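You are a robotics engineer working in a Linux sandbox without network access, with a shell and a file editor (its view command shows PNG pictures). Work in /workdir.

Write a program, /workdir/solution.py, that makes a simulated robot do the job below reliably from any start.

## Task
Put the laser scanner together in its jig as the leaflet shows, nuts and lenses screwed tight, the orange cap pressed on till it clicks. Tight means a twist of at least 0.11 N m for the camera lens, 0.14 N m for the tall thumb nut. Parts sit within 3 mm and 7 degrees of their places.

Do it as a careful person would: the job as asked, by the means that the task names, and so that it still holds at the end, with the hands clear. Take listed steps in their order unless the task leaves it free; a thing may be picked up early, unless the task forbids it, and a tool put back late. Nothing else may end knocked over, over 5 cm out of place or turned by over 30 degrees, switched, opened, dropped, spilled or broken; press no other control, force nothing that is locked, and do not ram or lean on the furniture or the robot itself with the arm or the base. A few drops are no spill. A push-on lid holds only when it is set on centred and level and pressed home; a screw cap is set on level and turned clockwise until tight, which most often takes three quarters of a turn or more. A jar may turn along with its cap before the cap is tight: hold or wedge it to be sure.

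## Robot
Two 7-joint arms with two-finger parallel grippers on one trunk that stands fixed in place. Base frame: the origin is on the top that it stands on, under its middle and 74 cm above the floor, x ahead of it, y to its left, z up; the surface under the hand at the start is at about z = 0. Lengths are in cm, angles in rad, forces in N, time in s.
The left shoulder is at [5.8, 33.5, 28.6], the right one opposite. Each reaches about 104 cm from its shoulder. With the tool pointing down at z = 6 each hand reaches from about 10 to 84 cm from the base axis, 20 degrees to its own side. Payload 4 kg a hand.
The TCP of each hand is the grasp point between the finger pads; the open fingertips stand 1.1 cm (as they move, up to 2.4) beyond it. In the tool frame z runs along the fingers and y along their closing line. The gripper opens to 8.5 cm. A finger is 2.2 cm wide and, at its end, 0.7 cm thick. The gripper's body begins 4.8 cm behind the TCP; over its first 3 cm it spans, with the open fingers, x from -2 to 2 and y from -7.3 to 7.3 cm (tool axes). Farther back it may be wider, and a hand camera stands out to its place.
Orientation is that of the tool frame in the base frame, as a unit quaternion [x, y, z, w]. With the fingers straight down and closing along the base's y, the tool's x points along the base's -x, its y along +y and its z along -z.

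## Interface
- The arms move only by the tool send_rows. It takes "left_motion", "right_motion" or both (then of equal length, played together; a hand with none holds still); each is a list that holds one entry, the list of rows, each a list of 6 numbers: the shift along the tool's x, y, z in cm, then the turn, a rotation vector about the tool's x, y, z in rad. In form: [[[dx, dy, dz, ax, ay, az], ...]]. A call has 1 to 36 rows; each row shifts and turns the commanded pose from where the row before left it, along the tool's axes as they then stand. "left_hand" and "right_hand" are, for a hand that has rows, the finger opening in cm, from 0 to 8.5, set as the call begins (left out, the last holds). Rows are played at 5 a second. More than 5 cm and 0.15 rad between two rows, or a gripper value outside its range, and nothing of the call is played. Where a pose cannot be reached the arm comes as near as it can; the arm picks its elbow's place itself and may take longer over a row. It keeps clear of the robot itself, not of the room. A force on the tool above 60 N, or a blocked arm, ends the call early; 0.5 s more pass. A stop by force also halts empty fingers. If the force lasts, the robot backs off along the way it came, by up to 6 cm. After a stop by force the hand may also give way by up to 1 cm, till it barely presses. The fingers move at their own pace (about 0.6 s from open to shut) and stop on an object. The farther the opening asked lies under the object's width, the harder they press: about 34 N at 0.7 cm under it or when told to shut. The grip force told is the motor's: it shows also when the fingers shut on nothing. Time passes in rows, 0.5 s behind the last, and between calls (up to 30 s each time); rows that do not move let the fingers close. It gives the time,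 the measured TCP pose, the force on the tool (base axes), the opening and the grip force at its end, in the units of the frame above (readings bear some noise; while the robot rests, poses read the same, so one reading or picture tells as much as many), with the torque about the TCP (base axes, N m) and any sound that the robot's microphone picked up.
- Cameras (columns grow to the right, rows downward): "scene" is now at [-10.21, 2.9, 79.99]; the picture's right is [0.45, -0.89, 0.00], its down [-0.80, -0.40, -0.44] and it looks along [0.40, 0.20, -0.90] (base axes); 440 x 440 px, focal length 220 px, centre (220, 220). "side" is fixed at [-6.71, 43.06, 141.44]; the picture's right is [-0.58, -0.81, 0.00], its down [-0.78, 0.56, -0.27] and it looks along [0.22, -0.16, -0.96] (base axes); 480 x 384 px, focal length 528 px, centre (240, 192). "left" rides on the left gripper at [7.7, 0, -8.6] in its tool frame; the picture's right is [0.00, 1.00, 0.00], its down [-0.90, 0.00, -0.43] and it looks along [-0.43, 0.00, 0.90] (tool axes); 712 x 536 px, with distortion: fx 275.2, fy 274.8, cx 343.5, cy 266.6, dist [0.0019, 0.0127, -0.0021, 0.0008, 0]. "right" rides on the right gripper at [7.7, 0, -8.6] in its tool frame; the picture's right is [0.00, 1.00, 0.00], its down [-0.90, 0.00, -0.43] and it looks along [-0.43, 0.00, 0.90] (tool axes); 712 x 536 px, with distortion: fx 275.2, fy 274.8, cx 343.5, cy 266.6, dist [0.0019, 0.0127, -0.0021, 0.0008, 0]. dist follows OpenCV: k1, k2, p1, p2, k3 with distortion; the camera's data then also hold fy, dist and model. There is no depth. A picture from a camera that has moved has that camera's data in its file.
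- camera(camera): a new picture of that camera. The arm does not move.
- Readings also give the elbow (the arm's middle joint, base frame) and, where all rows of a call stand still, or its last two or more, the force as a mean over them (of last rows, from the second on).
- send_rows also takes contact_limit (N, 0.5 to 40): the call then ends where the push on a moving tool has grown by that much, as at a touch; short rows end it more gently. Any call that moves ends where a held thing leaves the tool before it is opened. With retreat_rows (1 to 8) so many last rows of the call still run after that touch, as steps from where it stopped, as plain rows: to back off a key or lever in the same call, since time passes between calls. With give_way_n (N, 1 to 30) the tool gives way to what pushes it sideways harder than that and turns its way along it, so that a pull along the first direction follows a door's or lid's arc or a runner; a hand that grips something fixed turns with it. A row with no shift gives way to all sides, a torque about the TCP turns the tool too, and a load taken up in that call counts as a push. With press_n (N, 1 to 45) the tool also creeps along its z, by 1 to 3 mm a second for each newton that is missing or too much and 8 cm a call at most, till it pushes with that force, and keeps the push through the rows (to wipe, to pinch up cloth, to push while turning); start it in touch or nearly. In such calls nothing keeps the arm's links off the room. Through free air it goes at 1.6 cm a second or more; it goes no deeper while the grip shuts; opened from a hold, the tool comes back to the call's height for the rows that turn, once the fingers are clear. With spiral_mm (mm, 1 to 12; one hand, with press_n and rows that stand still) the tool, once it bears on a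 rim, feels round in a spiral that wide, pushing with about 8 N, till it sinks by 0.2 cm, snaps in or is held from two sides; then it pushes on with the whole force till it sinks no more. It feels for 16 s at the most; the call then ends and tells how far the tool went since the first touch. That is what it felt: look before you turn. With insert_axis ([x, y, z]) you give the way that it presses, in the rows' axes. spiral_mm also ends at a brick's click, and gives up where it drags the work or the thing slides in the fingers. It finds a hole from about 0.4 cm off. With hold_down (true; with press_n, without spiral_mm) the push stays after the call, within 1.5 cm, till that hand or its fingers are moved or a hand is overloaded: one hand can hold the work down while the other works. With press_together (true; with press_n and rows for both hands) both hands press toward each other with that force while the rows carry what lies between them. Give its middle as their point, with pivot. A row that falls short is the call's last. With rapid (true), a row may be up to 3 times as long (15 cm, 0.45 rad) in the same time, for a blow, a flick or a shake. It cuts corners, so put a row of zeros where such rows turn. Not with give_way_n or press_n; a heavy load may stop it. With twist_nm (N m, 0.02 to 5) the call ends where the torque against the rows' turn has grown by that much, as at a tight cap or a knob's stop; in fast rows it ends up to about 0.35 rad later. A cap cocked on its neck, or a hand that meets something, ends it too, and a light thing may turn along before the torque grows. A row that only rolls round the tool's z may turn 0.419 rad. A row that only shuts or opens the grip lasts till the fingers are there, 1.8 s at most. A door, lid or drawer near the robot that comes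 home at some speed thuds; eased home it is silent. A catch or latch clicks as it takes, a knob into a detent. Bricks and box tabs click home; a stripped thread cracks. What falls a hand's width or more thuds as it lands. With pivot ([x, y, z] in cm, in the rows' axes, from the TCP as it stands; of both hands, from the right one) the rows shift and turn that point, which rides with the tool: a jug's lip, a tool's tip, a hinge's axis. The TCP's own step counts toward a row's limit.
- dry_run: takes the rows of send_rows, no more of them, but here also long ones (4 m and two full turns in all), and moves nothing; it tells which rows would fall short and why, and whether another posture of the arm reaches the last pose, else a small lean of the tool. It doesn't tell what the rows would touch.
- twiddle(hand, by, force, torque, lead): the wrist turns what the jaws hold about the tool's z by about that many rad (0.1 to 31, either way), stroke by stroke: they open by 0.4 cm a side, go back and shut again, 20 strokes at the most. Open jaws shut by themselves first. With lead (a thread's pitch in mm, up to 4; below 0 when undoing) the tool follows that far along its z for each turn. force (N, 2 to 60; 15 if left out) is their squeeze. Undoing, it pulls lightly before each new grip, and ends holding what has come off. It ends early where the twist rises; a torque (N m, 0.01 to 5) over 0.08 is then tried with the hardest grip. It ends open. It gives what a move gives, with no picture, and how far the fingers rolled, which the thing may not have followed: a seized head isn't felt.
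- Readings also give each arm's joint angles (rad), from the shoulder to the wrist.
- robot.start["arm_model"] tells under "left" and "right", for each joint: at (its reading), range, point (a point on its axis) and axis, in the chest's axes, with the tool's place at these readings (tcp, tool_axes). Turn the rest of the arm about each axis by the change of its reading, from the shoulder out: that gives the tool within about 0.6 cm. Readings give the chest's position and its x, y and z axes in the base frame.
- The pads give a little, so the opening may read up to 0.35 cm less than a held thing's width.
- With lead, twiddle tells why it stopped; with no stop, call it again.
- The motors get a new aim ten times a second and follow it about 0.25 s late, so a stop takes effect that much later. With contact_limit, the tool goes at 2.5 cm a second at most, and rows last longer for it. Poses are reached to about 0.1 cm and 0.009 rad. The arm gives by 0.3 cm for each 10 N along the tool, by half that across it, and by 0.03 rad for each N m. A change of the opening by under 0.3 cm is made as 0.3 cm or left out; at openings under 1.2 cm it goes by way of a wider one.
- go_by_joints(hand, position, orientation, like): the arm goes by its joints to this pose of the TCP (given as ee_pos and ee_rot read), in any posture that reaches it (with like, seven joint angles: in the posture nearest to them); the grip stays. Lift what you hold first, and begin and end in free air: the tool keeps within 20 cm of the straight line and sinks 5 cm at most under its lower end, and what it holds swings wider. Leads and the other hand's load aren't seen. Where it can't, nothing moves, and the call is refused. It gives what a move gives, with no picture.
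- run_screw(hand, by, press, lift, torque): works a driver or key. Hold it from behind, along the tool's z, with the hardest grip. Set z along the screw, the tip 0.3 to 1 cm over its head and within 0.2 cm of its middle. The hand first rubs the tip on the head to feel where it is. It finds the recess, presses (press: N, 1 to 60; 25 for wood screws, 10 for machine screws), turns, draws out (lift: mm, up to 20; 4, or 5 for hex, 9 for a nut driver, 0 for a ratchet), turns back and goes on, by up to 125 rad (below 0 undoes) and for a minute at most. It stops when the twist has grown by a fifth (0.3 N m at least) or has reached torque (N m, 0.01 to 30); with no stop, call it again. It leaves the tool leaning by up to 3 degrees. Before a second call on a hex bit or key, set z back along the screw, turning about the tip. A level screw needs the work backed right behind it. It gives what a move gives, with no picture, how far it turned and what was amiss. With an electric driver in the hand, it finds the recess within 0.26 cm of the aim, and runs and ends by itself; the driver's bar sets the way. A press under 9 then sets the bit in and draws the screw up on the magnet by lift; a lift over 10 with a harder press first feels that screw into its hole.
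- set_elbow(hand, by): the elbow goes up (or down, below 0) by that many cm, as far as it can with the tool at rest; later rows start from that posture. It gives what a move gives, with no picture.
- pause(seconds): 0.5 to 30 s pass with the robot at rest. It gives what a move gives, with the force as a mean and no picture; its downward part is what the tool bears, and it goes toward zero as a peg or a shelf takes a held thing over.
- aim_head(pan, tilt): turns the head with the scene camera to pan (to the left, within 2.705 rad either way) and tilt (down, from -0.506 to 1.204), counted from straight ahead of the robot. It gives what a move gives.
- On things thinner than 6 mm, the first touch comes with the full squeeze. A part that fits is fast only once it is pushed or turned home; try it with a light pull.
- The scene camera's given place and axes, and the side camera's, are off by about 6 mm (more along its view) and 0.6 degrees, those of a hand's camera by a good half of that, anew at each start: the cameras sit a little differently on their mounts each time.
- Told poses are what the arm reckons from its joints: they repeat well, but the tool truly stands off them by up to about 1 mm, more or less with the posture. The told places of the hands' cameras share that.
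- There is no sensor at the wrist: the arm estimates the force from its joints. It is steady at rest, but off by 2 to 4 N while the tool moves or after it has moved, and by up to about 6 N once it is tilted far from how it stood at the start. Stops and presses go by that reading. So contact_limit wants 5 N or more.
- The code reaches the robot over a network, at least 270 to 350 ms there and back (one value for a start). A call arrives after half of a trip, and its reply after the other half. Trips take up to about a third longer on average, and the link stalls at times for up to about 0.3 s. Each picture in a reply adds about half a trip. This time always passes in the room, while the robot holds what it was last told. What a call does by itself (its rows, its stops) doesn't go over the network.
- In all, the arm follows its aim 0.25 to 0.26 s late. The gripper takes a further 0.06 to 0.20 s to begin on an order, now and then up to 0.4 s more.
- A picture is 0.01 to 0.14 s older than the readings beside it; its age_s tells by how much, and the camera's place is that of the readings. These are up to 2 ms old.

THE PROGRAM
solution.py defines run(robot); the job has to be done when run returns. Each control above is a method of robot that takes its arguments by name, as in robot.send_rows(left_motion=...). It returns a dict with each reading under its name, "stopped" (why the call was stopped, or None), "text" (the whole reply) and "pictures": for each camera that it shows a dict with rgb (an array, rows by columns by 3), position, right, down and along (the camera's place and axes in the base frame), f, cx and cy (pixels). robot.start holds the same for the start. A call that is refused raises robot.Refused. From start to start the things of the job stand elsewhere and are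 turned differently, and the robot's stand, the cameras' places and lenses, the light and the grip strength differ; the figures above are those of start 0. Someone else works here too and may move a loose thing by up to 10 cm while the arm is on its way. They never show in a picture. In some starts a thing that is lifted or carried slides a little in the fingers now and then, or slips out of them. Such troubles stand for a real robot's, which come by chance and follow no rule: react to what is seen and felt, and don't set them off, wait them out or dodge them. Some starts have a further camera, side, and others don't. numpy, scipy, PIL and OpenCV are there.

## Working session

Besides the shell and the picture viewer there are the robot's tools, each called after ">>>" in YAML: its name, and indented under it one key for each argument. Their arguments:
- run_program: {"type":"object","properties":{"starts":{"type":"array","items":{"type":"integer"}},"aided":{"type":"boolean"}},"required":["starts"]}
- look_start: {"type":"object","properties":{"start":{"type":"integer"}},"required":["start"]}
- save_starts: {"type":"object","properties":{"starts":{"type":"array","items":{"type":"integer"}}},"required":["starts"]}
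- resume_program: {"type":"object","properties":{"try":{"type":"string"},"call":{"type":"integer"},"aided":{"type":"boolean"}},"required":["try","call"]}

Start 0 reads:
time_s: 0.0
left_ee_pos: [43.87, 58.63, 28.58]
left_ee_rot: [0.0, 1.0, 0.0, 0.0]
left_contact_force: [0.0, 0.0, 0.0]
left_wrist_torque: [0.0, 0.0, 0.0]
left_width: 8.53
left_gripper_force: 0.0
left_joint angles: [-0.349, 0.38, 0.367, 1.471, -0.138, 1.316, -2.416]
left_elbow: [20.71, 38.98, 67.61]
right_ee_pos: [37.64, -0.44, 25.68]
right_ee_rot: [0.001, 1.0, 0.0, 0.0]
right_contact_force: [0.0, 0.0, 0.0]
right_wrist_torque: [0.0, 0.0, 0.0]
right_width: 8.53
right_gripper_force: 0.1
right_joint angles: [0.791, 0.387, -0.009, 1.536, 0.003, 1.216, 2.34]
right_elbow: [17.59, -22.09, 67.49]
chest position: [0.03, 0.01, 28.6]
chest axes: [[1.0, 0.0, 0.0], [0.0, 1.0, 0.0], [0.0, 0.0, 1.0]]
head pan, tilt: [0.464, 1.112]
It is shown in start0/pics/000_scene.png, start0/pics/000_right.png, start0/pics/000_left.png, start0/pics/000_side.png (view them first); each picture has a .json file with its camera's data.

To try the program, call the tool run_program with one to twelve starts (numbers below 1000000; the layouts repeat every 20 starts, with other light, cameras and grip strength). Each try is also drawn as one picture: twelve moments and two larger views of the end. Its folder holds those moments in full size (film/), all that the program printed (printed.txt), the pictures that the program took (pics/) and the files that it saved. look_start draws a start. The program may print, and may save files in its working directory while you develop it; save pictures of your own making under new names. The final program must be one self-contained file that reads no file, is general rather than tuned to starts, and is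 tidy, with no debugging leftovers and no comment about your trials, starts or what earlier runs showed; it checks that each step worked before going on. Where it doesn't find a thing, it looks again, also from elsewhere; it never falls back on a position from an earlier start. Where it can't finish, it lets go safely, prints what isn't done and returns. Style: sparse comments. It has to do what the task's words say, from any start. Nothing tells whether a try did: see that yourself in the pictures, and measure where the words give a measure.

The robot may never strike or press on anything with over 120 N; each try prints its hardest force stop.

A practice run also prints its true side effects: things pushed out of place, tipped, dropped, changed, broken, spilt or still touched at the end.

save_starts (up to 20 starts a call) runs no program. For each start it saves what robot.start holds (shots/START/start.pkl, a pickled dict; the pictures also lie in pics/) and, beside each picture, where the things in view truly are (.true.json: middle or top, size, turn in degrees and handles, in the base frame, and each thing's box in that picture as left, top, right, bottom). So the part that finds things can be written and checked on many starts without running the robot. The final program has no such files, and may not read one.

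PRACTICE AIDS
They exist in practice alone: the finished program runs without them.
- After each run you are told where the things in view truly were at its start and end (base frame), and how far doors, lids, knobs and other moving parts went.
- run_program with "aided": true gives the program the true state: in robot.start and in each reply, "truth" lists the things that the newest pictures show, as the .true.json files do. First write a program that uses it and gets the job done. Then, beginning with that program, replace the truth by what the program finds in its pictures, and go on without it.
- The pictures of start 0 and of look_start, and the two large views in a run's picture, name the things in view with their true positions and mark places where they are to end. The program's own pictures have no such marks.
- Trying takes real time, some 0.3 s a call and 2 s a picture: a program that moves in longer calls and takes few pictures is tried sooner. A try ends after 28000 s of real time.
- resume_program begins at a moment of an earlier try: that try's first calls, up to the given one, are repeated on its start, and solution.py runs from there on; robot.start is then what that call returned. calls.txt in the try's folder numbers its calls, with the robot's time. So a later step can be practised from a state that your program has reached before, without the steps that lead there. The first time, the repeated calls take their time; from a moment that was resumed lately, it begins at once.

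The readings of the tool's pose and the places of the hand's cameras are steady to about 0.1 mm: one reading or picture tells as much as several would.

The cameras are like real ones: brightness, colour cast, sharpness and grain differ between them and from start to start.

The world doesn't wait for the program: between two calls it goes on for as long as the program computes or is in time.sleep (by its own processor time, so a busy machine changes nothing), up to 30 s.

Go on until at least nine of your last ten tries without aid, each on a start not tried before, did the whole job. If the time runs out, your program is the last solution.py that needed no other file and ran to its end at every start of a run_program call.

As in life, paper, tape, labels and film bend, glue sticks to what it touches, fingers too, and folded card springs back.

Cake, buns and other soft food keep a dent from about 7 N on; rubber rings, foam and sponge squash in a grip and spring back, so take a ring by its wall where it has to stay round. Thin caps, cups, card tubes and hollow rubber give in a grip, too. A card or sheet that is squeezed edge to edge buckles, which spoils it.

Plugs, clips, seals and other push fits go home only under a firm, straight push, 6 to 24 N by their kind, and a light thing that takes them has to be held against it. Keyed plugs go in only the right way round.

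```bash
cd /workdir; ls -laR . | head -50; cat start0/pics/*.json; nproc; free -g; python3 -c "import numpy, scipy, cv2, PIL; print(numpy.__version__, scipy.__version__, cv2.__version__, PIL.__version__)"; python3 --version
```

```text
.:
total 16
drwxr-xr-x  4 agent agent 4096 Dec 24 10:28 .
drwxr-xr-x 22 root  root  4096 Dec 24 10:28 ..
drwxr-xr-x  2 agent agent 4096 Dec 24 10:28 pics
drwxr-xr-x  3 agent agent 4096 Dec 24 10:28 start0

./pics:
total 8
drwxr-xr-x 2 agent agent 4096 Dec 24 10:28 .
drwxr-xr-x 4 agent agent 4096 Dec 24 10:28 ..

./start0:
total 12
drwxr-xr-x 3 agent agent 4096 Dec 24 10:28 .
drwxr-xr-x 4 agent agent 4096 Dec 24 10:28 ..
drwxr-xr-x 2 agent agent 4096 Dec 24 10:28 pics

./start0/pics:
total 1556
drwxr-xr-x 2 agent agent   4096 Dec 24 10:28 .
drwxr-xr-x 3 agent agent   4096 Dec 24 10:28 ..
-rw-r--r-- 1 agent agent    271 Jan  1  1970 000_left.json
-rw-r--r-- 1 agent agent 471578 Jan  1  1970 000_left.png
-rw-r--r-- 1 agent agent    272 Jan  1  1970 000_right.json
-rw-r--r-- 1 agent agent 455446 Jan  1  1970 000_right.png
-rw-r--r-- 1 agent agent    194 Jan  1  1970 000_scene.json
-rw-r--r-- 1 agent agent 313147 Jan  1  1970 000_scene.png
-rw-r--r-- 1 agent agent    196 Jan  1  1970 000_side.json
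-rw-r--r-- 1 agent agent 317472 Jan  1  1970 000_side.png
{"position": [36.17, 58.5, 37.16], "right": [0.0002, 1.0, -0.0002], "down": [0.9024, -0.0001, 0.4309], "along": [0.4309, -0.0003, -0.9024], "f": 275.2, "cx": 343.5, "cy": 266.6, "fy": 274.8, "dist": [0.0019, 0.0127, -0.0021, 0.0008, 0], "model": "radial", "age_s": 0.025}{"position": [29.94, -0.52, 34.32], "right": [0.0011, 1.0, -0.0003], "down": [0.9024, -0.0009, 0.4308], "along": [0.4308, -0.0008, -0.9024], "f": 275.2, "cx": 343.5, "cy": 266.6, "fy": 274.8, "dist": [0.0019, 0.0127, -0.0021, 0.0008, 0], "model": "radial", "age_s": 0.042}{"position": [-10.21, 2.9, 79.99], "right": [0.4478, -0.8941, 0.0], "down": [-0.8019, -0.4016, -0.4423], "along": [0.3955, 0.1981, -0.8968], "f": 219.8, "cx": 220.0, "cy": 220.0, "age_s": 0.032}{"position": [-6.71, 43.06, 141.44], "right": [-0.581, -0.8139, 0.0], "down": [-0.7842, 0.5598, -0.2676], "along": [0.2178, -0.1555, -0.9635], "f": 527.5, "cx": 240.0, "cy": 192.0, "age_s": 0.032}2
               total        used        free      shared  buff/cache   available
Mem:               3           0           3           0           0           3
Swap:              0           0           0
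2.3.5 1.16.1 4.12.0 12.3.0
Python 3.13.15
```

View /workdir/start0/pics/000_scene.png

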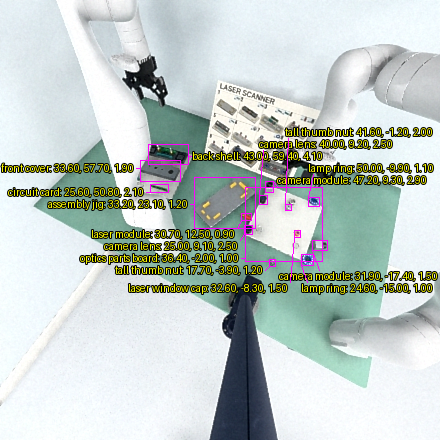

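View /workdir/start0/pics/000_right.png

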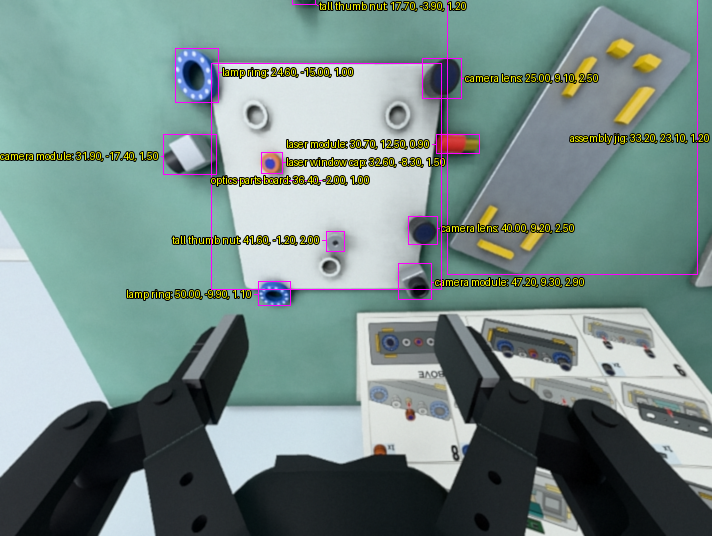

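View /workdir/start0/pics/000_left.png

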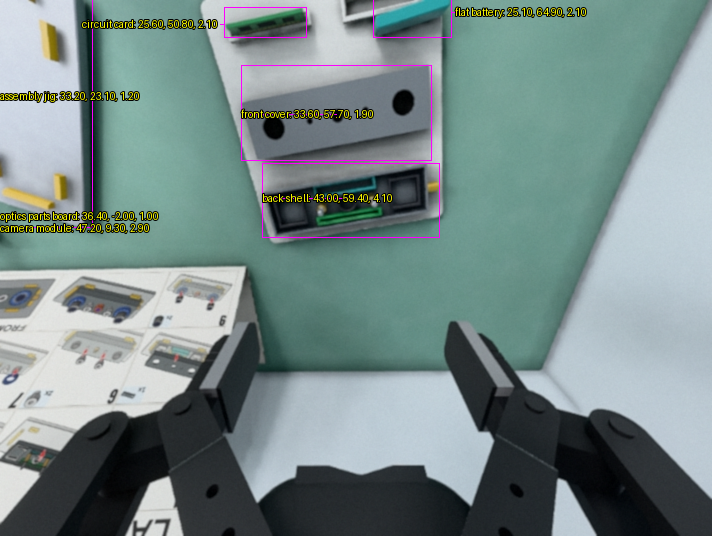

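View /workdir/start0/pics/000_side.png

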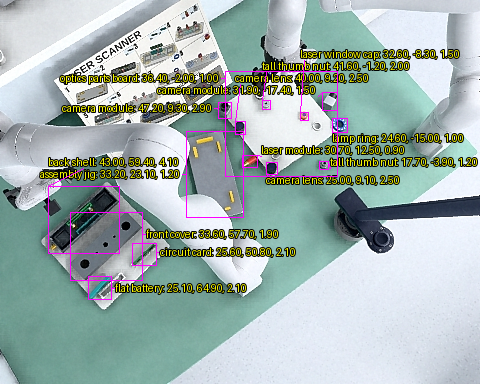

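>>> save_starts:
  starts: [0,1,2,3,4,5,6,7,8,9,10,11,12,13,14,15,16,17,18,19]

```text
shots/0: start.pkl, pics/000_scene.true.json, pics/000_right.true.json, pics/000_left.true.json, pics/000_side.true.json
shots/1: start.pkl, pics/000_scene.true.json, pics/000_right.true.json, pics/000_left.true.json, pics/000_side.true.json
shots/2: start.pkl, pics/000_scene.true.json, pics/000_right.true.json, pics/000_left.true.json, pics/000_side.true.json
shots/3: start.pkl, pics/000_scene.true.json, pics/000_right.true.json, pics/000_left.true.json, pics/000_side.true.json
shots/4: start.pkl, pics/000_scene.true.json, pics/000_right.true.json, pics/000_left.true.json, pics/000_side.true.json
shots/5: start.pkl, pics/000_scene.true.json, pics/000_right.true.json, pics/000_left.true.json, pics/000_side.true.json
shots/6: start.pkl, pics/000_scene.true.json, pics/000_right.true.json, pics/000_left.true.json, pics/000_side.true.json
shots/7: start.pkl, pics/000_scene.true.json, pics/000_right.true.json, pics/000_left.true.json, pics/000_side.true.json
shots/8: start.pkl, pics/000_scene.true.json, pics/000_right.true.json, pics/000_left.true.json, pics/000_side.true.json
shots/9: start.pkl, pics/000_scene.true.json, pics/000_right.true.json, pics/000_left.true.json, pics/000_side.true.json
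shots/10: start.pkl, pics/000_scene.true.json, pics/000_right.true.json, pics/000_left.true.json, pics/000_side.true.json
shots/11: start.pkl, pics/000_scene.true.json, pics/000_right.true.json, pics/000_left.true.json, pics/000_side.true.json
shots/12: start.pkl, pics/000_scene.true.json, pics/000_right.true.json, pics/000_left.true.json, pics/000_side.true.json
shots/13: start.pkl, pics/000_scene.true.json, pics/000_right.true.json, pics/000_left.true.json, pics/000_side.true.json
shots/14: start.pkl, pics/000_scene.true.json, pics/000_right.true.json, pics/000_left.true.json, pics/000_side.true.json
shots/15: start.pkl, pics/000_scene.true.json, pics/000_right.true.json, pics/000_left.true.json, pics/000_side.true.json
shots/16: start.pkl, pics/000_scene.true.json, pics/000_right.true.json, pics/000_left.true.json, pics/000_side.true.json
shots/17: start.pkl, pics/000_scene.true.json, pics/000_right.true.json, pics/000_left.true.json, pics/000_side.true.json
shots/18: start.pkl, pics/000_scene.true.json, pics/000_right.true.json, pics/000_left.true.json, pics/000_side.true.json
shots/19: start.pkl, pics/000_scene.true.json, pics/000_right.true.json, pics/000_left.true.json, pics/000_side.true.json
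```

```bash
cd /workdir; ls shots/0 shots/0/pics; for f in shots/0/pics/*.true.json; do echo $f; cat $f; echo; done; python3 -c "
import pickle
s=pickle.load(open('shots/0/start.pkl','rb'))
for k,v in s.items():
    if k=='pictures':
        for c,p in v.items(): print(c,{a:(b if a!='rgb' else b.shape) for a,b in p.items()})
    else: print(k,':',v)
"
```

```text
shots/0:
pics
start.pkl

shots/0/pics:
000_left.json
000_left.png
000_left.true.json
000_right.json
000_right.png
000_right.true.json
000_scene.json
000_scene.png
000_scene.true.json
000_side.json
000_side.png
000_side.true.json
shots/0/pics/000_left.true.json
{"time_s": 0.0, "things": [{"name": "assembly jig", "centre": [33.2, 23.1, 1.2], "size": [25.0, 11.0, 2.4], "yaw": -22.0, "tilt": 0, "foot_top_z": [0.0, 2.4], "box": [-47, -30, 92, 227]}, {"name": "back shell", "centre": [43.0, 59.4, 4.1], "size": [21.4, 5.8, 5.0], "yaw": -81.0, "tilt": 0, "foot_top_z": [1.6, 6.6], "box": [262, 163, 439, 237]}, {"name": "flat battery", "centre": [25.1, 64.9, 2.1], "size": [7.0, 1.0, 2.5], "yaw": 103.0, "tilt": 0, "foot_top_z": [0.8, 3.3], "box": [373, -9, 451, 37]}, {"name": "circuit card", "centre": [25.6, 50.8, 2.1], "size": [7.6, 0.3, 2.5], "yaw": -81.0, "tilt": 0, "foot_top_z": [0.8, 3.3], "box": [224, 7, 306, 37]}, {"name": "front cover", "centre": [33.6, 57.7, 1.9], "size": [20.0, 5.8, 2.2], "yaw": -81.0, "tilt": 0, "foot_top_z": [0.8, 3.0], "box": [241, 65, 431, 160]}, {"name": "laser module", "centre": [30.7, 12.5, 0.9], "size": [1.8, 1.8, 4.2], "yaw": -2.0, "tilt": 90, "foot_top_z": [-0.4, 2.1]}, {"name": "camera module", "centre": [47.2, 9.3, 2.9], "size": [3.0, 3.0, 4.2], "yaw": -153.0, "tilt": 0, "foot_top_z": [0.8, 5.0], "box": [-27, 217, -7, 244]}, {"name": "lamp ring", "centre": [50.0, -9.9, 1.1], "size":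 [4.2, 4.2, 0.9], "yaw": -108.0, "tilt": 18, "foot_top_z": [-0.2, 2.3]}, {"name": "camera module", "centre": [31.9, -17.4, 1.5], "size": [3.0, 3.0, 4.2], "yaw": -66.0, "tilt": 90, "foot_top_z": [0.0, 3.0]}, {"name": "lamp ring", "centre": [24.6, -15.0, 1.0], "size": [4.2, 4.2, 0.9], "yaw": -168.0, "tilt": 15, "foot_top_z": [-0.1, 2.1]}, {"name": "camera lens", "centre": [25.0, 9.1, 2.5], "size": [2.8, 2.8, 3.3], "yaw": -143.0, "tilt": 0, "foot_top_z": [0.8, 4.1]}, {"name": "tall thumb nut", "centre": [17.7, -3.9, 1.2], "size": [2.2, 2.2, 2.3], "yaw": -13.0, "tilt": 180, "foot_top_z": [0.0, 2.3]}, {"name": "camera lens", "centre": [40.0, 9.2, 2.5], "size": [2.8, 2.8, 3.3], "yaw": 2.0, "tilt": 0, "foot_top_z": [0.8, 4.1]}, {"name": "tall thumb nut", "centre": [41.6, -1.2, 2.0], "size": [2.2, 2.2, 2.3], "yaw": -176.0, "tilt": 0, "foot_top_z": [0.8, 3.1]}, {"name": "laser window cap", "centre": [32.6, -8.3, 1.5], "size": [2.1, 2.1, 1.4], "yaw": -23.0, "tilt": 0, "foot_top_z": [0.8, 2.2]}, {"name": "optics parts board", "centre": [36.4, -2.0, 1.0], "size": [24.0, 26.0, 2.0], "yaw": -90.0, "tilt": 0, "foot_top_z": [0.0, 2.0], "box": [-27, 205, -5, 244]}]}
shots/0/pics/000_right.true.json
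{"time_s": 0.0, "things": [{"name": "assembly jig", "centre": [33.2, 23.1, 1.2], "size": [25.0, 11.0, 2.4], "yaw": -22.0, "tilt": 0, "foot_top_z": [0.0, 2.4], "box": [447, -3, 697, 274]}, {"name": "back shell", "centre": [43.0, 59.4, 4.1], "size": [21.4, 5.8, 5.0], "yaw": -81.0, "tilt": 0, "foot_top_z": [1.6, 6.6]}, {"name": "flat battery", "centre": [25.1, 64.9, 2.1], "size": [7.0, 1.0, 2.5], "yaw": 103.0, "tilt": 0, "foot_top_z": [0.8, 3.3]}, {"name": "circuit card", "centre": [25.6, 50.8, 2.1], "size": [7.6, 0.3, 2.5], "yaw": -81.0, "tilt": 0, "foot_top_z": [0.8, 3.3]}, {"name": "front cover", "centre": [33.6, 57.7, 1.9], "size": [20.0, 5.8, 2.2], "yaw": -81.0, "tilt": 0, "foot_top_z": [0.8, 3.0]}, {"name": "laser module", "centre": [30.7, 12.5, 0.9], "size": [1.8, 1.8, 4.2], "yaw": -2.0, "tilt": 90, "foot_top_z": [-0.4, 2.1], "box": [436, 134, 479, 153]}, {"name": "camera module", "centre": [47.2, 9.3, 2.9], "size": [3.0, 3.0, 4.2], "yaw": -153.0, "tilt": 0, "foot_top_z": [0.8, 5.0], "box": [398, 263, 431, 299]}, {"name": "lamp ring", "centre": [50.0, -9.9, 1.1], "size": [4.2, 4.2, 0.9], "yaw": -108.0, "tilt": 18, "foot_top_z": [-0.2, 2.3], "box": [258, 281, 290, 305]}, {"name": "camera module", "centre": [31.9, -17.4, 1.5], "size": [3.0, 3.0, 4.2], "yaw": -66.0, "tilt": 90, "foot_top_z": [0.0, 3.0], "box": [163, 134, 216, 174]}, {"name": "lamp ring", "centre": [24.6, -15.0, 1.0], "size": [4.2, 4.2, 0.9], "yaw": -168.0, "tilt": 15, "foot_top_z": [-0.1, 2.1], "box": [175, 48, 218, 102]}, {"name": "camera lens", "centre": [25.0, 9.1, 2.5], "size": [2.8, 2.8, 3.3], "yaw": -143.0, "tilt": 0, "foot_top_z": [0.8, 4.1], "box": [422, 58, 461, 98]}, {"name": "tall thumb nut", "centre": [17.7, -3.9, 1.2], "size": [2.2, 2.2, 2.3], "yaw": -13.0, "tilt": 180, "foot_top_z": [0.0,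 2.3], "box": [292, -8, 315, 4]}, {"name": "camera lens", "centre": [40.0, 9.2, 2.5], "size": [2.8, 2.8, 3.3], "yaw": 2.0, "tilt": 0, "foot_top_z": [0.8, 4.1], "box": [408, 216, 437, 244]}, {"name": "tall thumb nut", "centre": [41.6, -1.2, 2.0], "size": [2.2, 2.2, 2.3], "yaw": -176.0, "tilt": 0, "foot_top_z": [0.8, 3.1], "box": [326, 231, 344, 251]}, {"name": "laser window cap", "centre": [32.6, -8.3, 1.5], "size": [2.1, 2.1, 1.4], "yaw": -23.0, "tilt": 0, "foot_top_z": [0.8, 2.2], "box": [261, 152, 282, 173]}, {"name": "optics parts board", "centre": [36.4, -2.0, 1.0], "size": [24.0, 26.0, 2.0], "yaw": -90.0, "tilt": 0, "foot_top_z": [0.0, 2.0], "box": [211, 63, 441, 289]}]}
shots/0/pics/000_scene.true.json
{"time_s": 0.0, "things": [{"name": "assembly jig", "centre": [33.2, 23.1, 1.2], "size": [25.0, 11.0, 2.4], "yaw": -22.0, "tilt": 0, "foot_top_z": [0.0, 2.4], "box": [194, 177, 255, 228]}, {"name": "back shell", "centre": [43.0, 59.4, 4.1], "size": [21.4, 5.8, 5.0], "yaw": -81.0, "tilt": 0, "foot_top_z": [1.6, 6.6], "box": [148, 144, 188, 164]}, {"name": "flat battery", "centre": [25.1, 64.9, 2.1], "size": [7.0, 1.0, 2.5], "yaw": 103.0, "tilt": 0, "foot_top_z": [0.8, 3.3]}, {"name": "circuit card", "centre": [25.6, 50.8, 2.1], "size": [7.6, 0.3, 2.5], "yaw": -81.0, "tilt": 0, "foot_top_z": [0.8, 3.3], "box": [150, 184, 168, 192]}, {"name": "front cover", "centre": [33.6, 57.7, 1.9], "size": [20.0, 5.8, 2.2], "yaw": -81.0, "tilt": 0, "foot_top_z": [0.8, 3.0], "box": [140, 160, 180, 181]}, {"name": "laser module", "centre": [30.7, 12.5, 0.9], "size": [1.8, 1.8, 4.2], "yaw": -2.0, "tilt": 90, "foot_top_z": [-0.4, 2.1], "box": [241, 213, 251, 220]}, {"name": "camera module", "centre": [47.2, 9.3, 2.9], "size": [3.0, 3.0, 4.2], "yaw": -153.0, "tilt": 0, "foot_top_z": [0.8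, 5.0], "box": [265, 181, 273, 192]}, {"name": "lamp ring", "centre": [50.0, -9.9, 1.1], "size": [4.2, 4.2, 0.9], "yaw": -108.0, "tilt": 18, "foot_top_z": [-0.2, 2.3], "box": [308, 197, 319, 206]}, {"name": "camera module", "centre": [31.9, -17.4, 1.5], "size": [3.0, 3.0, 4.2], "yaw": -66.0, "tilt": 90, "foot_top_z": [0.0, 3.0], "box": [312, 240, 327, 250]}, {"name": "lamp ring", "centre": [24.6, -15.0, 1.0], "size": [4.2, 4.2, 0.9], "yaw": -168.0, "tilt": 15, "foot_top_z": [-0.1, 2.1], "box": [301, 254, 313, 265]}, {"name": "camera lens", "centre": [25.0, 9.1, 2.5], "size": [2.8, 2.8, 3.3], "yaw": -143.0, "tilt": 0, "foot_top_z": [0.8, 4.1], "box": [244, 225, 252, 234]}, {"name": "tall thumb nut", "centre": [17.7, -3.9, 1.2], "size": [2.2, 2.2, 2.3], "yaw": -13.0, "tilt": 180, "foot_top_z": [0.0, 2.3], "box": [269, 259, 275, 266]}, {"name": "camera lens", "centre": [40.0, 9.2, 2.5], "size": [2.8, 2.8, 3.3], "yaw": 2.0, "tilt": 0, "foot_top_z": [0.8, 4.1], "box": [259, 195, 267, 204]}, {"name": "tall thumb nut", "centre": [41.6, -1.2, 2.0], "size": [2.2, 2.2, 2.3], "yaw": -176.0, "tilt": 0, "foot_top_z": [0.8, 3.1], "box": [285, 204, 291, 210]}, {"name": "laser window cap", "centre": [32.6, -8.3, 1.5], "size": [2.1, 2.1, 1.4], "yaw": -23.0, "tilt": 0, "foot_top_z": [0.8, 2.2], "box": [294, 230, 300, 237]}, {"name": "optics parts board", "centre": [36.4, -2.0, 1.0], "size": [24.0, 26.0, 2.0], "yaw": -90.0, "tilt": 0, "foot_top_z": [0.0, 2.0], "box": [245, 187, 322, 261]}]}
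shots/0/pics/000_side.true.json
{"time_s": 0.0, "things": [{"name": "assembly jig", "centre": [33.2, 23.1, 1.2], "size": [25.0, 11.0, 2.4], "yaw": -22.0, "tilt": 0, "foot_top_z": [0.0, 2.4], "box": [186, 131, 243, 217]}, {"name": "back shell", "centre": [43.0, 59.4, 4.1], "size": [21.4, 5.8, 5.0], "yaw": -81.0, "tilt": 0, "foot_top_z": [1.6, 6.6], "box": [48, 186, 119, 253]}, {"name": "flat battery", "centre": [25.1, 64.9, 2.1], "size": [7.0, 1.0, 2.5], "yaw": 103.0, "tilt": 0, "foot_top_z": [0.8, 3.3], "box": [88, 276, 111, 299]}, {"name": "circuit card", "centre": [25.6, 50.8, 2.1], "size": [7.6, 0.3, 2.5], "yaw": -81.0, "tilt": 0, "foot_top_z": [0.8, 3.3], "box": [132, 243, 156, 265]}, {"name": "front cover", "centre": [33.6, 57.7, 1.9], "size": [20.0, 5.8, 2.2], "yaw": -81.0, "tilt": 0, "foot_top_z": [0.8, 3.0], "box": [70, 212, 142, 280]}, {"name": "laser module", "centre": [30.7, 12.5, 0.9], "size": [1.8, 1.8, 4.2], "yaw": -2.0, "tilt": 90, "foot_top_z": [-0.4, 2.1], "box": [242, 155, 257, 167]}, {"name": "camera module", "centre": [47.2, 9.3, 2.9], "size": [3.0, 3.0, 4.2], "yaw": -153.0, "tilt": 0, "foot_top_z": [0.8, 5.0], "box": [218, 102, 231, 118]}, {"name": "lamp ring", "centre": [50.0, -9.9, 1.1], "size": [4.2, 4.2, 0.9], "yaw": -108.0, "tilt": 18, "foot_top_z": [-0.2, 2.3]}, {"name": "camera module", "centre": [31.9, -17.4, 1.5], "size": [3.0, 3.0, 4.2], "yaw": -66.0, "tilt": 90, "foot_top_z": [0.0, 3.0], "box": [322, 92, 337, 110]}, {"name": "lamp ring", "centre": [24.6, -15.0, 1.0], "size": [4.2, 4.2, 0.9], "yaw": -168.0, "tilt": 15, "foot_top_z": [-0.1, 2.1], "box": [332, 118, 347, 132]}, {"name": "camera lens", "centre": [25.0, 9.1, 2.5], "size": [2.8, 2.8, 3.3], "yaw": -143.0, "tilt": 0, "foot_top_z": [0.8, 4.1], "box": [266, 162, 277, 174]}, {"name":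 "tall thumb nut", "centre": [17.7, -3.9, 1.2], "size": [2.2, 2.2, 2.3], "yaw": -13.0, "tilt": 180, "foot_top_z": [0.0, 2.3], "box": [319, 161, 328, 169]}, {"name": "camera lens", "centre": [40.0, 9.2, 2.5], "size": [2.8, 2.8, 3.3], "yaw": 2.0, "tilt": 0, "foot_top_z": [0.8, 4.1], "box": [235, 121, 245, 134]}, {"name": "tall thumb nut", "centre": [41.6, -1.2, 2.0], "size": [2.2, 2.2, 2.3], "yaw": -176.0, "tilt": 0, "foot_top_z": [0.8, 3.1], "box": [262, 100, 270, 109]}, {"name": "laser window cap", "centre": [32.6, -8.3, 1.5], "size": [2.1, 2.1, 1.4], "yaw": -23.0, "tilt": 0, "foot_top_z": [0.8, 2.2], "box": [300, 112, 308, 120]}, {"name": "optics parts board", "centre": [36.4, -2.0, 1.0], "size": [24.0, 26.0, 2.0], "yaw": -90.0, "tilt": 0, "foot_top_z": [0.0, 2.0], "box": [225, 71, 337, 176]}]}
stopped : None
text : time_s: 0.0
left_ee_pos: [43.87, 58.63, 28.58]
left_ee_rot: [0.0, 1.0, 0.0, 0.0]
left_contact_force: [0.0, 0.0, 0.0]
left_wrist_torque: [0.0, 0.0, 0.0]
left_width: 8.53
left_gripper_force: 0.0
left_joint angles: [-0.349, 0.38, 0.367, 1.471, -0.138, 1.316, -2.416]
left_elbow: [20.71, 38.98, 67.61]
right_ee_pos: [37.64, -0.44, 25.68]
right_ee_rot: [0.001, 1.0, 0.0, 0.0]
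right_contact_force: [0.0, 0.0, 0.0]
right_wrist_torque: [0.0, 0.0, 0.0]
right_width: 8.53
right_gripper_force: 0.1
right_joint angles: [0.791, 0.387, -0.009, 1.536, 0.003, 1.216, 2.34]
right_elbow: [17.59, -22.09, 67.49]
chest position: [0.03, 0.01, 28.6]
chest axes: [[1.0, 0.0, 0.0], [0.0, 1.0, 0.0], [0.0, 0.0, 1.0]]
head pan, tilt: [0.464, 1.112]
time_s : 0.0
left_ee_pos : [43.87, 58.63, 28.58]
left_ee_rot : [0.0, 1.0, 0.0, 0.0]
left_contact_force : [0.0, 0.0, 0.0]
left_wrist_torque : [0.0, 0.0, 0.0]
left_width : 8.53
left_gripper_force : 0.0
left_joint angles : [-0.349, 0.38, 0.367, 1.471, -0.138, 1.316, -2.416]
left_elbow : [20.71, 38.98, 67.61]
right_ee_pos : [37.64, -0.44, 25.68]
right_ee_rot : [0.001, 1.0, 0.0, 0.0]
right_contact_force : [0.0, 0.0, 0.0]
right_wrist_torque : [0.0, 0.0, 0.0]
right_width : 8.53
right_gripper_force : 0.1
right_joint angles : [0.791, 0.387, -0.009, 1.536, 0.003, 1.216, 2.34]
right_elbow : [17.59, -22.09, 67.49]
chest position : [0.03, 0.01, 28.6]
chest axes : [[1.0, 0.0, 0.0], [0.0, 1.0, 0.0], [0.0, 0.0, 1.0]]
head pan, tilt : [0.464, 1.112]
scene {'position': array([-10.21,   2.9 ,  79.99]), 'right': array([ 0.4478, -0.8941,  0.    ]), 'down': array([-0.8019, -0.4016, -0.4423]), 'along': array([ 0.3955,  0.1981, -0.8968]), 'f': 219.8, 'cx': 220.0, 'cy': 220.0, 'age_s': 0.032, 'rgb': (440, 440, 3)}
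right {'position': array([29.94, -0.52, 34.32]), 'right': array([ 1.1e-03,  1.0e+00, -3.0e-04]), 'down': array([ 9.024e-01, -9.000e-04,  4.308e-01]), 'along': array([ 4.308e-01, -8.000e-04, -9.024e-01]), 'f': 275.2, 'cx': 343.5, 'cy': 266.6, 'fy': 274.8, 'dist': array([ 0.0019,  0.0127, -0.0021,  0.0008,  0.    ]), 'model': 'radial', 'age_s': 0.042, 'rgb': (536, 712, 3)}
left {'position': array([36.17, 58.5 , 37.16]), 'right': array([ 2.e-04,  1.e+00, -2.e-04]), 'down': array([ 9.024e-01, -1.000e-04,  4.309e-01]), 'along': array([ 4.309e-01, -3.000e-04, -9.024e-01]), 'f': 275.2, 'cx': 343.5, 'cy': 266.6, 'fy': 274.8, 'dist': array([ 0.0019,  0.0127, -0.0021,  0.0008,  0.    ]), 'model': 'radial', 'age_s': 0.025, 'rgb': (536, 712, 3)}
side {'position': array([ -6.71,  43.06, 141.44]), 'right': array([-0.581 , -0.8139,  0.    ]), 'down': array([-0.7842,  0.5598, -0.2676]), 'along': array([ 0.2178, -0.1555, -0.9635]), 'f': 527.5, 'cx': 240.0, 'cy': 192.0, 'age_s': 0.032, 'rgb': (384, 480, 3)}
arm_model : {'left': {'at': [-0.34907, 0.38031, 0.36617, 1.47114, -0.13788, 1.31528, -2.41571], 'range': [[-3.05433, 3.05433], [-2.19911, 2.19911], [-3.05433, 3.05433], [0.03491, 2.53073], [-3.05433, 3.05433], [-2.04204, 2.04204], [-3.05433, 3.05433]], 'point': [[6.0, 33.0, -12.83], [5.82, 33.51, 0.0], [12.94, 36.77, 19.54], [20.68, 38.96, 38.99], [36.16, 51.86, 33.64], [43.84, 58.65, 30.96], [43.85, 58.64, 14.22]], 'axis': [[0.0, 0.0, -1.0], [-0.342, 0.9397, 0.0], [0.3488, 0.1269, 0.9285], [-0.6317, 0.7637, 0.1329], [0.7235, 0.6424, -0.2526], [-0.664, 0.7478, -0.0001], [0.0002, 0.0001, -1.0]], 'slides': [False, False, False, False, False, False, False], 'tcp': [43.86, 58.64, 0.01], 'tool_axes': [[-1.0, -0.0002, -0.0002], [-0.0002, 1.0, 0.0001], [0.0002, 0.0001, -1.0]]}, 'right': {'at':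 [0.79133, 0.38816, -0.00803, 1.53641, 0.00332, 1.21702, 2.34084], 'range': [[-3.05433, 3.05433], [-2.19911, 2.19911], [-3.05433, 3.05433], [0.03491, 2.53073], [-3.05433, 3.05433], [-2.04204, 2.04204], [-3.05433, 3.05433]], 'point': [[6.0, -33.0, -12.83], [6.38, -33.38, 0.0], [12.43, -28.16, 19.48], [17.57, -22.05, 38.95], [30.74, -7.58, 31.73], [37.65, -0.44, 28.06], [37.64, -0.43, 11.32]], 'axis': [[0.0, 0.0, 1.0], [-0.7113, 0.7029, 0.0], [-0.2661, -0.2692, -0.9256], [-0.7165, 0.6976, 0.003], [-0.6536, -0.6729, 0.3465], [-0.7173, 0.6967, -0.0001], [-0.0001, 0.0, 1.0]], 'slides': [False, False, False, False, False, False, False], 'tcp': [37.64, -0.43, -2.89], 'tool_axes': [[-1.0, 0.0009, -0.0001], [0.0009, 1.0, 0.0], [0.0001, 0.0, -1.0]]}}
```

```bash
cd /workdir; python3 -c "
import json,glob,pickle
for s in range(20):
    t=json.load(open(f'shots/{s}/pics/000_scene.true.json'))
    st=pickle.load(open(f'shots/{s}/start.pkl','rb'))
    print('START',s, st['left_ee_pos'], st['right_ee_pos'], st['head pan, tilt'], list(st['pictures']), st['chest position'])
    for th in t['things']:
        print('   %-20s'%th['name'], th['centre'], th['yaw'], th['tilt'], th['foot_top_z'], th['size'], {k:v for k,v in th.items() if k not in('name','centre','yaw','tilt','foot_top_z','size','box')})
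" | sed 's/{}//' > all_truth.txt; head -120 all_truth.txt
```

```text
START 0 [43.87, 58.63, 28.58] [37.64, -0.44, 25.68] [0.464, 1.112] ['scene', 'right', 'left', 'side'] [0.03, 0.01, 28.6]
   assembly jig         [33.2, 23.1, 1.2] -22.0 0 [0.0, 2.4] [25.0, 11.0, 2.4] 
   back shell           [43.0, 59.4, 4.1] -81.0 0 [1.6, 6.6] [21.4, 5.8, 5.0] 
   flat battery         [25.1, 64.9, 2.1] 103.0 0 [0.8, 3.3] [7.0, 1.0, 2.5] 
   circuit card         [25.6, 50.8, 2.1] -81.0 0 [0.8, 3.3] [7.6, 0.3, 2.5] 
   front cover          [33.6, 57.7, 1.9] -81.0 0 [0.8, 3.0] [20.0, 5.8, 2.2] 
   laser module         [30.7, 12.5, 0.9] -2.0 90 [-0.4, 2.1] [1.8, 1.8, 4.2] 
   camera module        [47.2, 9.3, 2.9] -153.0 0 [0.8, 5.0] [3.0, 3.0, 4.2] 
   lamp ring            [50.0, -9.9, 1.1] -108.0 18 [-0.2, 2.3] [4.2, 4.2, 0.9] 
   camera module        [31.9, -17.4, 1.5] -66.0 90 [0.0, 3.0] [3.0, 3.0, 4.2] 
   lamp ring            [24.6, -15.0, 1.0] -168.0 15 [-0.1, 2.1] [4.2, 4.2, 0.9] 
   camera lens          [25.0, 9.1, 2.5] -143.0 0 [0.8, 4.1] [2.8, 2.8, 3.3] 
   tall thumb nut       [17.7, -3.9, 1.2] -13.0 180 [0.0, 2.3] [2.2, 2.2, 2.3] 
   camera lens          [40.0, 9.2, 2.5] 2.0 0 [0.8, 4.1] [2.8, 2.8, 3.3] 
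   tall thumb nut       [41.6, -1.2, 2.0] -176.0 0 [0.8, 3.1] [2.2, 2.2, 2.3] 
   laser window cap     [32.6, -8.3, 1.5] -23.0 0 [0.8, 2.2] [2.1, 2.1, 1.4] 
   optics parts board   [36.4, -2.0, 1.0] -90.0 0 [0.0, 2.0] [24.0, 26.0, 2.0] 
START 1 [38.32, 56.25, 31.97] [37.26, 5.14, 27.27] [0.449, 1.182] ['scene', 'right', 'left', 'side'] [-0.01, 0.01, 28.58]
   assembly jig         [24.9, 24.4, 1.2] 6.0 0 [0.0, 2.4] [25.0, 11.0, 2.4] 
   back shell           [36.0, 58.1, 4.0] -98.0 4 [0.8, 7.1] [21.4, 5.8, 5.0] 
   circuit card         [16.4, 48.5, 2.1] -90.0 0 [0.8, 3.3] [7.6, 0.3, 2.5] 
   front cover          [25.4, 54.0, 1.9] -90.0 0 [0.8, 3.0] [20.0, 5.8, 2.2] 
   laser module         [28.2, 3.2, 2.9] -75.0 0 [0.8, 5.0] [1.8, 1.8, 4.2] 
   camera module        [38.1, 6.4, 2.9] 161.0 0 [0.8, 5.0] [3.0, 3.0, 4.2] 
   lamp ring            [13.8, 10.6, 1.0] 11.0 15 [-0.1, 2.1] [4.2, 4.2, 0.9] 
   camera module        [37.4, -15.6, 2.5] -115.0 32 [-0.1, 5.1] [3.0, 3.0, 4.2] 
   lamp ring            [29.9, -14.9, 1.0] -23.0 16 [-0.2, 2.2] [4.2, 4.2, 0.9] 
   camera lens          [19.7, 9.8, 2.5] -111.0 0 [0.8, 4.1] [2.8, 2.8, 3.3] 
   tall thumb nut       [22.0, 2.8, 2.0] -79.0 0 [0.8, 3.1] [2.2, 2.2, 2.3] 
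   camera lens          [14.5, -1.1, 2.5] -135.0 0 [0.8, 4.1] [2.8, 2.8, 3.3] 
   tall thumb nut       [20.0, -9.0, 2.0] 162.0 0 [0.8, 3.1] [2.2, 2.2, 2.3] 
   laser window cap     [28.8, -4.1, 1.5] 125.0 0 [0.8, 2.2] [2.1, 2.1, 1.4] 
   optics parts board   [26.4, -2.0, 1.0] -90.0 0 [0.0, 2.0] [24.0, 26.0, 2.0] 
   laser scanner leaflet [52.6, 25.8, 13.3] -89.0 0 [0.0, 26.5] [42.0, 19.3, 26.5] 
START 2 [44.23, 44.43, 29.86] [37.57, 2.13, 25.53] [0.387, 1.11] ['scene', 'right', 'left', 'side'] [-0.0, 0.01, 28.57]
   assembly jig         [28.1, 23.5, 1.2] -178.0 0 [0.0, 2.4] [25.0, 11.0, 2.4] 
   back shell           [37.3, 48.8, 4.1] 85.0 0 [1.6, 6.6] [21.4, 5.8, 5.0] 
   circuit card         [20.1, 43.5, 2.1] -96.0 0 [0.8, 3.3] [7.6, 0.3, 2.5] 
   front cover          [29.1, 50.9, 1.9] 91.0 0 [0.8, 3.0] [20.0, 5.8, 2.2] 
   laser module         [16.3, -8.4, 0.9] 91.0 90 [-0.1, 1.9] [1.8, 1.8, 4.2] 
   camera module        [45.4, -3.9, 2.6] 117.0 22 [-0.1, 5.3] [3.0, 3.0, 4.2] 
   lamp ring            [42.1, 6.0, 1.0] 176.0 15 [0.0, 2.0] [4.2, 4.2, 0.9] 
   camera module        [33.4, -16.8, 2.9] 22.0 0 [0.8, 5.0] [3.0, 3.0, 4.2] 
   lamp ring            [34.7, -5.4, 1.3] -1.0 0 [0.8, 1.7] [4.2, 4.2, 0.9] 
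   camera lens          [29.1, -10.7, 2.5] 176.0 0 [0.8, 4.1] [2.8, 2.8, 3.3] 
   tall thumb nut       [28.5, -16.6, 2.0] -66.0 0 [0.8, 3.1] [2.2, 2.2, 2.3] 
   camera lens          [34.6, 1.6, 2.5] 100.0 0 [0.8, 4.1] [2.8, 2.8, 3.3] 
   tall thumb nut       [24.3, -4.3, 2.0] -85.0 0 [0.8, 3.1] [2.2, 2.2, 2.3] 
   laser window cap     [20.1, -3.5, 1.5] 110.0 0 [0.8, 2.2] [2.1, 2.1, 1.4] 
   optics parts board   [31.4, -7.0, 1.0] -90.0 0 [0.0, 2.0] [24.0, 26.0, 2.0] 
   laser scanner leaflet [56.4, 21.0, 13.3] -90.0 0 [0.0, 26.5] [42.0, 19.3, 26.5] 
START 3 [45.14, 8.78, 27.83] [49.05, -39.65, 33.59] [0.087, 1.068] ['scene', 'right', 'left', 'side'] [-0.01, 0.01, 28.56]
   assembly jig         [29.9, 6.3, 1.2] -75.0 0 [0.0, 2.4] [25.0, 11.0, 2.4] 
   back shell           [43.7, 41.6, 3.9] -102.0 3 [0.8, 7.1] [21.4, 5.8, 5.0] 
   flat battery         [26.2, 46.6, 2.1] -99.0 0 [0.8, 3.3] [7.0, 1.0, 2.5] 
   circuit card         [24.4, 35.3, 2.1] -99.0 0 [0.8, 3.3] [7.6, 0.3, 2.5] 
   front cover          [31.7, 44.3, 1.9] 78.0 0 [0.8, 3.0] [20.0, 5.8, 2.2] 
   laser module         [35.7, -28.3, 2.9] -79.0 0 [0.8, 5.0] [1.8, 1.8, 4.2] 
   camera module        [47.7, -18.6, 2.9] 94.0 0 [0.8, 5.0] [3.0, 3.0, 4.2] 
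   lamp ring            [34.2, -17.0, 1.3] -107.0 0 [0.8, 1.7] [4.2, 4.2, 0.9] 
   camera module        [50.8, -33.5, 2.5] -114.0 21 [0.0, 5.0] [3.0, 3.0, 4.2] 
   lamp ring            [37.3, -34.5, 1.1] 92.0 18 [0.0, 2.2] [4.2, 4.2, 0.9] 
   camera lens          [34.6, -23.1, 2.5] -174.0 0 [0.8, 4.1] [2.8, 2.8, 3.3] 
   tall thumb nut       [40.7, -15.5, 2.0] 65.0 0 [0.8, 3.1] [2.2, 2.2, 2.3] 
   camera lens          [21.1, -37.3, 1.4] 144.0 90 [-0.4, 3.1] [2.8, 2.8, 3.3] 
   tall thumb nut       [48.1, -25.0, 2.0] -138.0 0 [0.8, 3.1] [2.2, 2.2, 2.3] 
   laser window cap     [25.8, -23.4, 1.5] 14.0 0 [0.8, 2.2] [2.1, 2.1, 1.4] 
   laser scanner leaflet [63.0, 1.6, 13.3] -90.0 0 [0.0, 26.5] [42.0, 19.3, 26.5] 
START 4 [48.15, 58.1, 27.21] [37.6, 2.16, 33.58] [0.361, 1.136] ['scene', 'right', 'left', 'side'] [0.0, 0.01, 28.59]
   assembly jig         [30.9, 21.0, 1.2] -90.0 0 [0.0, 2.4] [25.0, 11.0, 2.4] 
   back shell           [40.3, 56.3, 4.0] -104.0 4 [0.8, 7.1] [21.4, 5.8, 5.0] 
   flat battery         [21.5, 60.6, 2.1] -98.0 0 [0.8, 3.3] [7.0, 1.0, 2.5] 
   circuit card         [20.0, 49.2, 2.1] -98.0 0 [0.8, 3.3] [7.6, 0.3, 2.5] 
   front cover          [27.1, 58.5, 1.9] 79.0 0 [0.8, 3.0] [20.0, 5.8, 2.2] 
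   laser module         [23.2, -10.6, 2.9] 42.0 0 [0.8, 5.0] [1.8, 1.8, 4.2] 
   camera module        [37.4, 4.2, 2.9] -15.0 0 [0.8, 5.0] [3.0, 3.0, 4.2] 
   lamp ring            [33.4, -19.7, 1.1] -91.0 17 [0.0, 2.1] [4.2, 4.2, 0.9] 
   camera module        [46.0, -17.8, 2.4] 93.0 20 [0.0, 4.9] [3.0, 3.0, 4.2] 
   lamp ring            [17.4, -5.3, 1.0] -175.0 15 [0.0, 2.0] [4.2, 4.2, 0.9] 
   camera lens          [32.7, -10.8, 2.5] 133.0 0 [0.8, 4.1] [2.8, 2.8, 3.3] 
   tall thumb nut       [23.2, 5.9, 1.2] -10.0 0 [0.0, 2.3] [2.2, 2.2, 2.3] 
   camera lens          [28.0, -22.6, 1.4] -2.0 90 [-0.4, 3.1] [2.8, 2.8, 3.3] 
   tall thumb nut       [38.4, -15.8, 2.0] 62.0 0 [0.8, 3.1] [2.2, 2.2, 2.3] 
   laser window cap     [45.9, -9.6, 1.0] -81.0 90 [-0.3, 2.3] [2.1, 2.1, 1.4] 
   casing parts board   [30.6, 53.3, 0.8] -98.0 0 [0.0, 1.6] [24.0, 26.0, 1.6] 
START 5 [50.8, 36.67, 33.5] [37.5, -2.89, 34.67] [0.346, 1.124] ['scene', 'right', 'left', 'side'] [-0.0, 0.02, 28.57]
   assembly jig         [35.5, 22.2, 1.2] -105.0 0 [0.0, 2.4] [25.0, 11.0, 2.4] 
   back shell           [39.3, 52.3, 3.9] 98.0 4 [0.7, 7.1] [21.4, 5.8, 5.0] 
   flat battery         [24.1, 59.8, 2.1] -71.0 0 [0.8, 3.3] [7.0, 1.0, 2.5] 
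   circuit card         [21.4, 43.5, 2.1] -90.0 0 [0.8, 3.3] [7.6, 0.3, 2.5] 
   front cover          [30.4, 49.0, 1.9] -90.0 0 [0.8, 3.0] [20.0, 5.8, 2.2] 
   laser module         [38.0, -18.8, 2.9] 32.0 0 [0.8, 5.0] [1.8, 1.8, 4.2] 
   camera module        [27.7, -13.1, 2.9] 109.0 0 [0.8, 5.0] [3.0, 3.0, 4.2] 
   lamp ring            [33.4, 0.5, 1.3] -90.0 0 [0.8, 1.7] [4.2, 4.2, 0.9] 
   camera module        [45.4, -9.7, 2.6] 120.0 22 [-0.1, 5.3] [3.0, 3.0, 4.2] 
   lamp ring            [18.0, 0.2, 1.1] 29.0 19 [-0.2, 2.5] [4.2, 4.2, 0.9] 
   camera lens          [39.8, -0.8, 2.5] 30.0 0 [0.8, 4.1] [2.8, 2.8, 3.3] 
   tall thumb nut       [21.2, -10.5, 2.0] 171.0 0 [0.8, 3.1] [2.2, 2.2, 2.3] 
   camera lens          [45.5, -23.5, 1.4] -159.0 90 [-0.4, 3.1] [2.8, 2.8, 3.3] 
   tall thumb nut       [33.2, -17.8, 2.0] 47.0 0 [0.8, 3.1] [2.2, 2.2, 2.3] 
   laser window cap     [27.9, 0.6, 1.5] -69.0 0 [0.8, 2.2] [2.1, 2.1, 1.4] 
   laser scanner leaflet [56.7, 17.1, 13.3] -90.0 0 [0.0, 26.5] [42.0, 19.3, 26.5] 
START 6 [44.04, 13.05, 33.27] [46.87, -27.54, 33.41] [0.15, 1.061] ['scene', 'right', 'left', 'side'] [0.02, 0.0, 28.56]
   assembly jig         [34.4, 2.6, 1.2] -24.0 0 [0.0, 2.4] [25.0, 11.0, 2.4] 
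   back shell           [47.1, 44.2, 3.9] 71.0 8 [0.0, 7.8] [21.4, 5.8, 5.0] 
   flat battery         [20.2, 45.1, 0.5] -110.0 90 [0.0, 1.0] [7.0, 1.0, 2.5] 
   circuit card         [23.3, 34.9, 2.1] -104.0 0 [0.8, 3.3] [7.6, 0.3, 2.5] 
   front cover          [31.2, 38.3, 1.9] -90.0 0 [0.8, 3.0] [20.0, 5.8, 2.2] 
   laser module         [45.2, -33.6, 2.9] -60.0 0 [0.8, 5.0] [1.8, 1.8, 4.2] 
   camera module        [24.4, -27.9, 2.9] 146.0 0 [0.8, 5.0] [3.0, 3.0, 4.2] 
   lamp ring            [38.4, -14.5, 1.3] -90.0 0 [0.8, 1.7] [4.2, 4.2, 0.9] 
   camera module        [50.7, -30.8, 2.5] -75.0 19 [-0.1, 5.1] [3.0, 3.0, 4.2] 
   lamp ring            [34.7, -31.1, 1.3] 113.0 0 [0.8, 1.7] [4.2, 4.2, 0.9] 
   camera lens          [18.8, -10.9, 1.4] 89.0 90 [-0.4, 3.1] [2.8, 2.8, 3.3] 
   tall thumb nut       [27.2, -40.9, 1.1] -141.0 90 [-0.3, 2.4] [2.2, 2.2, 2.3] 
   camera lens          [27.4, -19.1, 2.5] -39.0 0 [0.8, 4.1] [2.8, 2.8, 3.3] 
   tall thumb nut       [34.3, -23.2, 2.0] 44.0 0 [0.8, 3.1] [2.2, 2.2, 2.3] 
   laser window cap     [47.9, -21.1, 1.5] -168.0 0 [0.8, 2.2] [2.1, 2.1, 1.4] 
   laser scanner leaflet [62.1, 3.9, 13.3] -90.0 0 [0.0, 26.5] [42.0, 19.3, 26.5] 
START 7 [47.0, 39.98, 32.0] [53.71, -8.8, 24.47] [0.454, 1.073] ['scene', 'right', 'left', 'side'] [0.0, 0.01, 28.58]
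```

```bash
cd /workdir; mkdir -p v; python3 -c "
from PIL import Image
for k in range(2):
    W=Image.new('RGB',(440*4,440*3))
    for i in range(10):
        s=k*10+i
        im=Image.open(f'shots/{s}/pics/000_scene.png')
        W.paste(im,((i%4)*440,(i//4)*440))
    W.save(f'v/scenes{k}.png')
"
```

```text
(no output)
```

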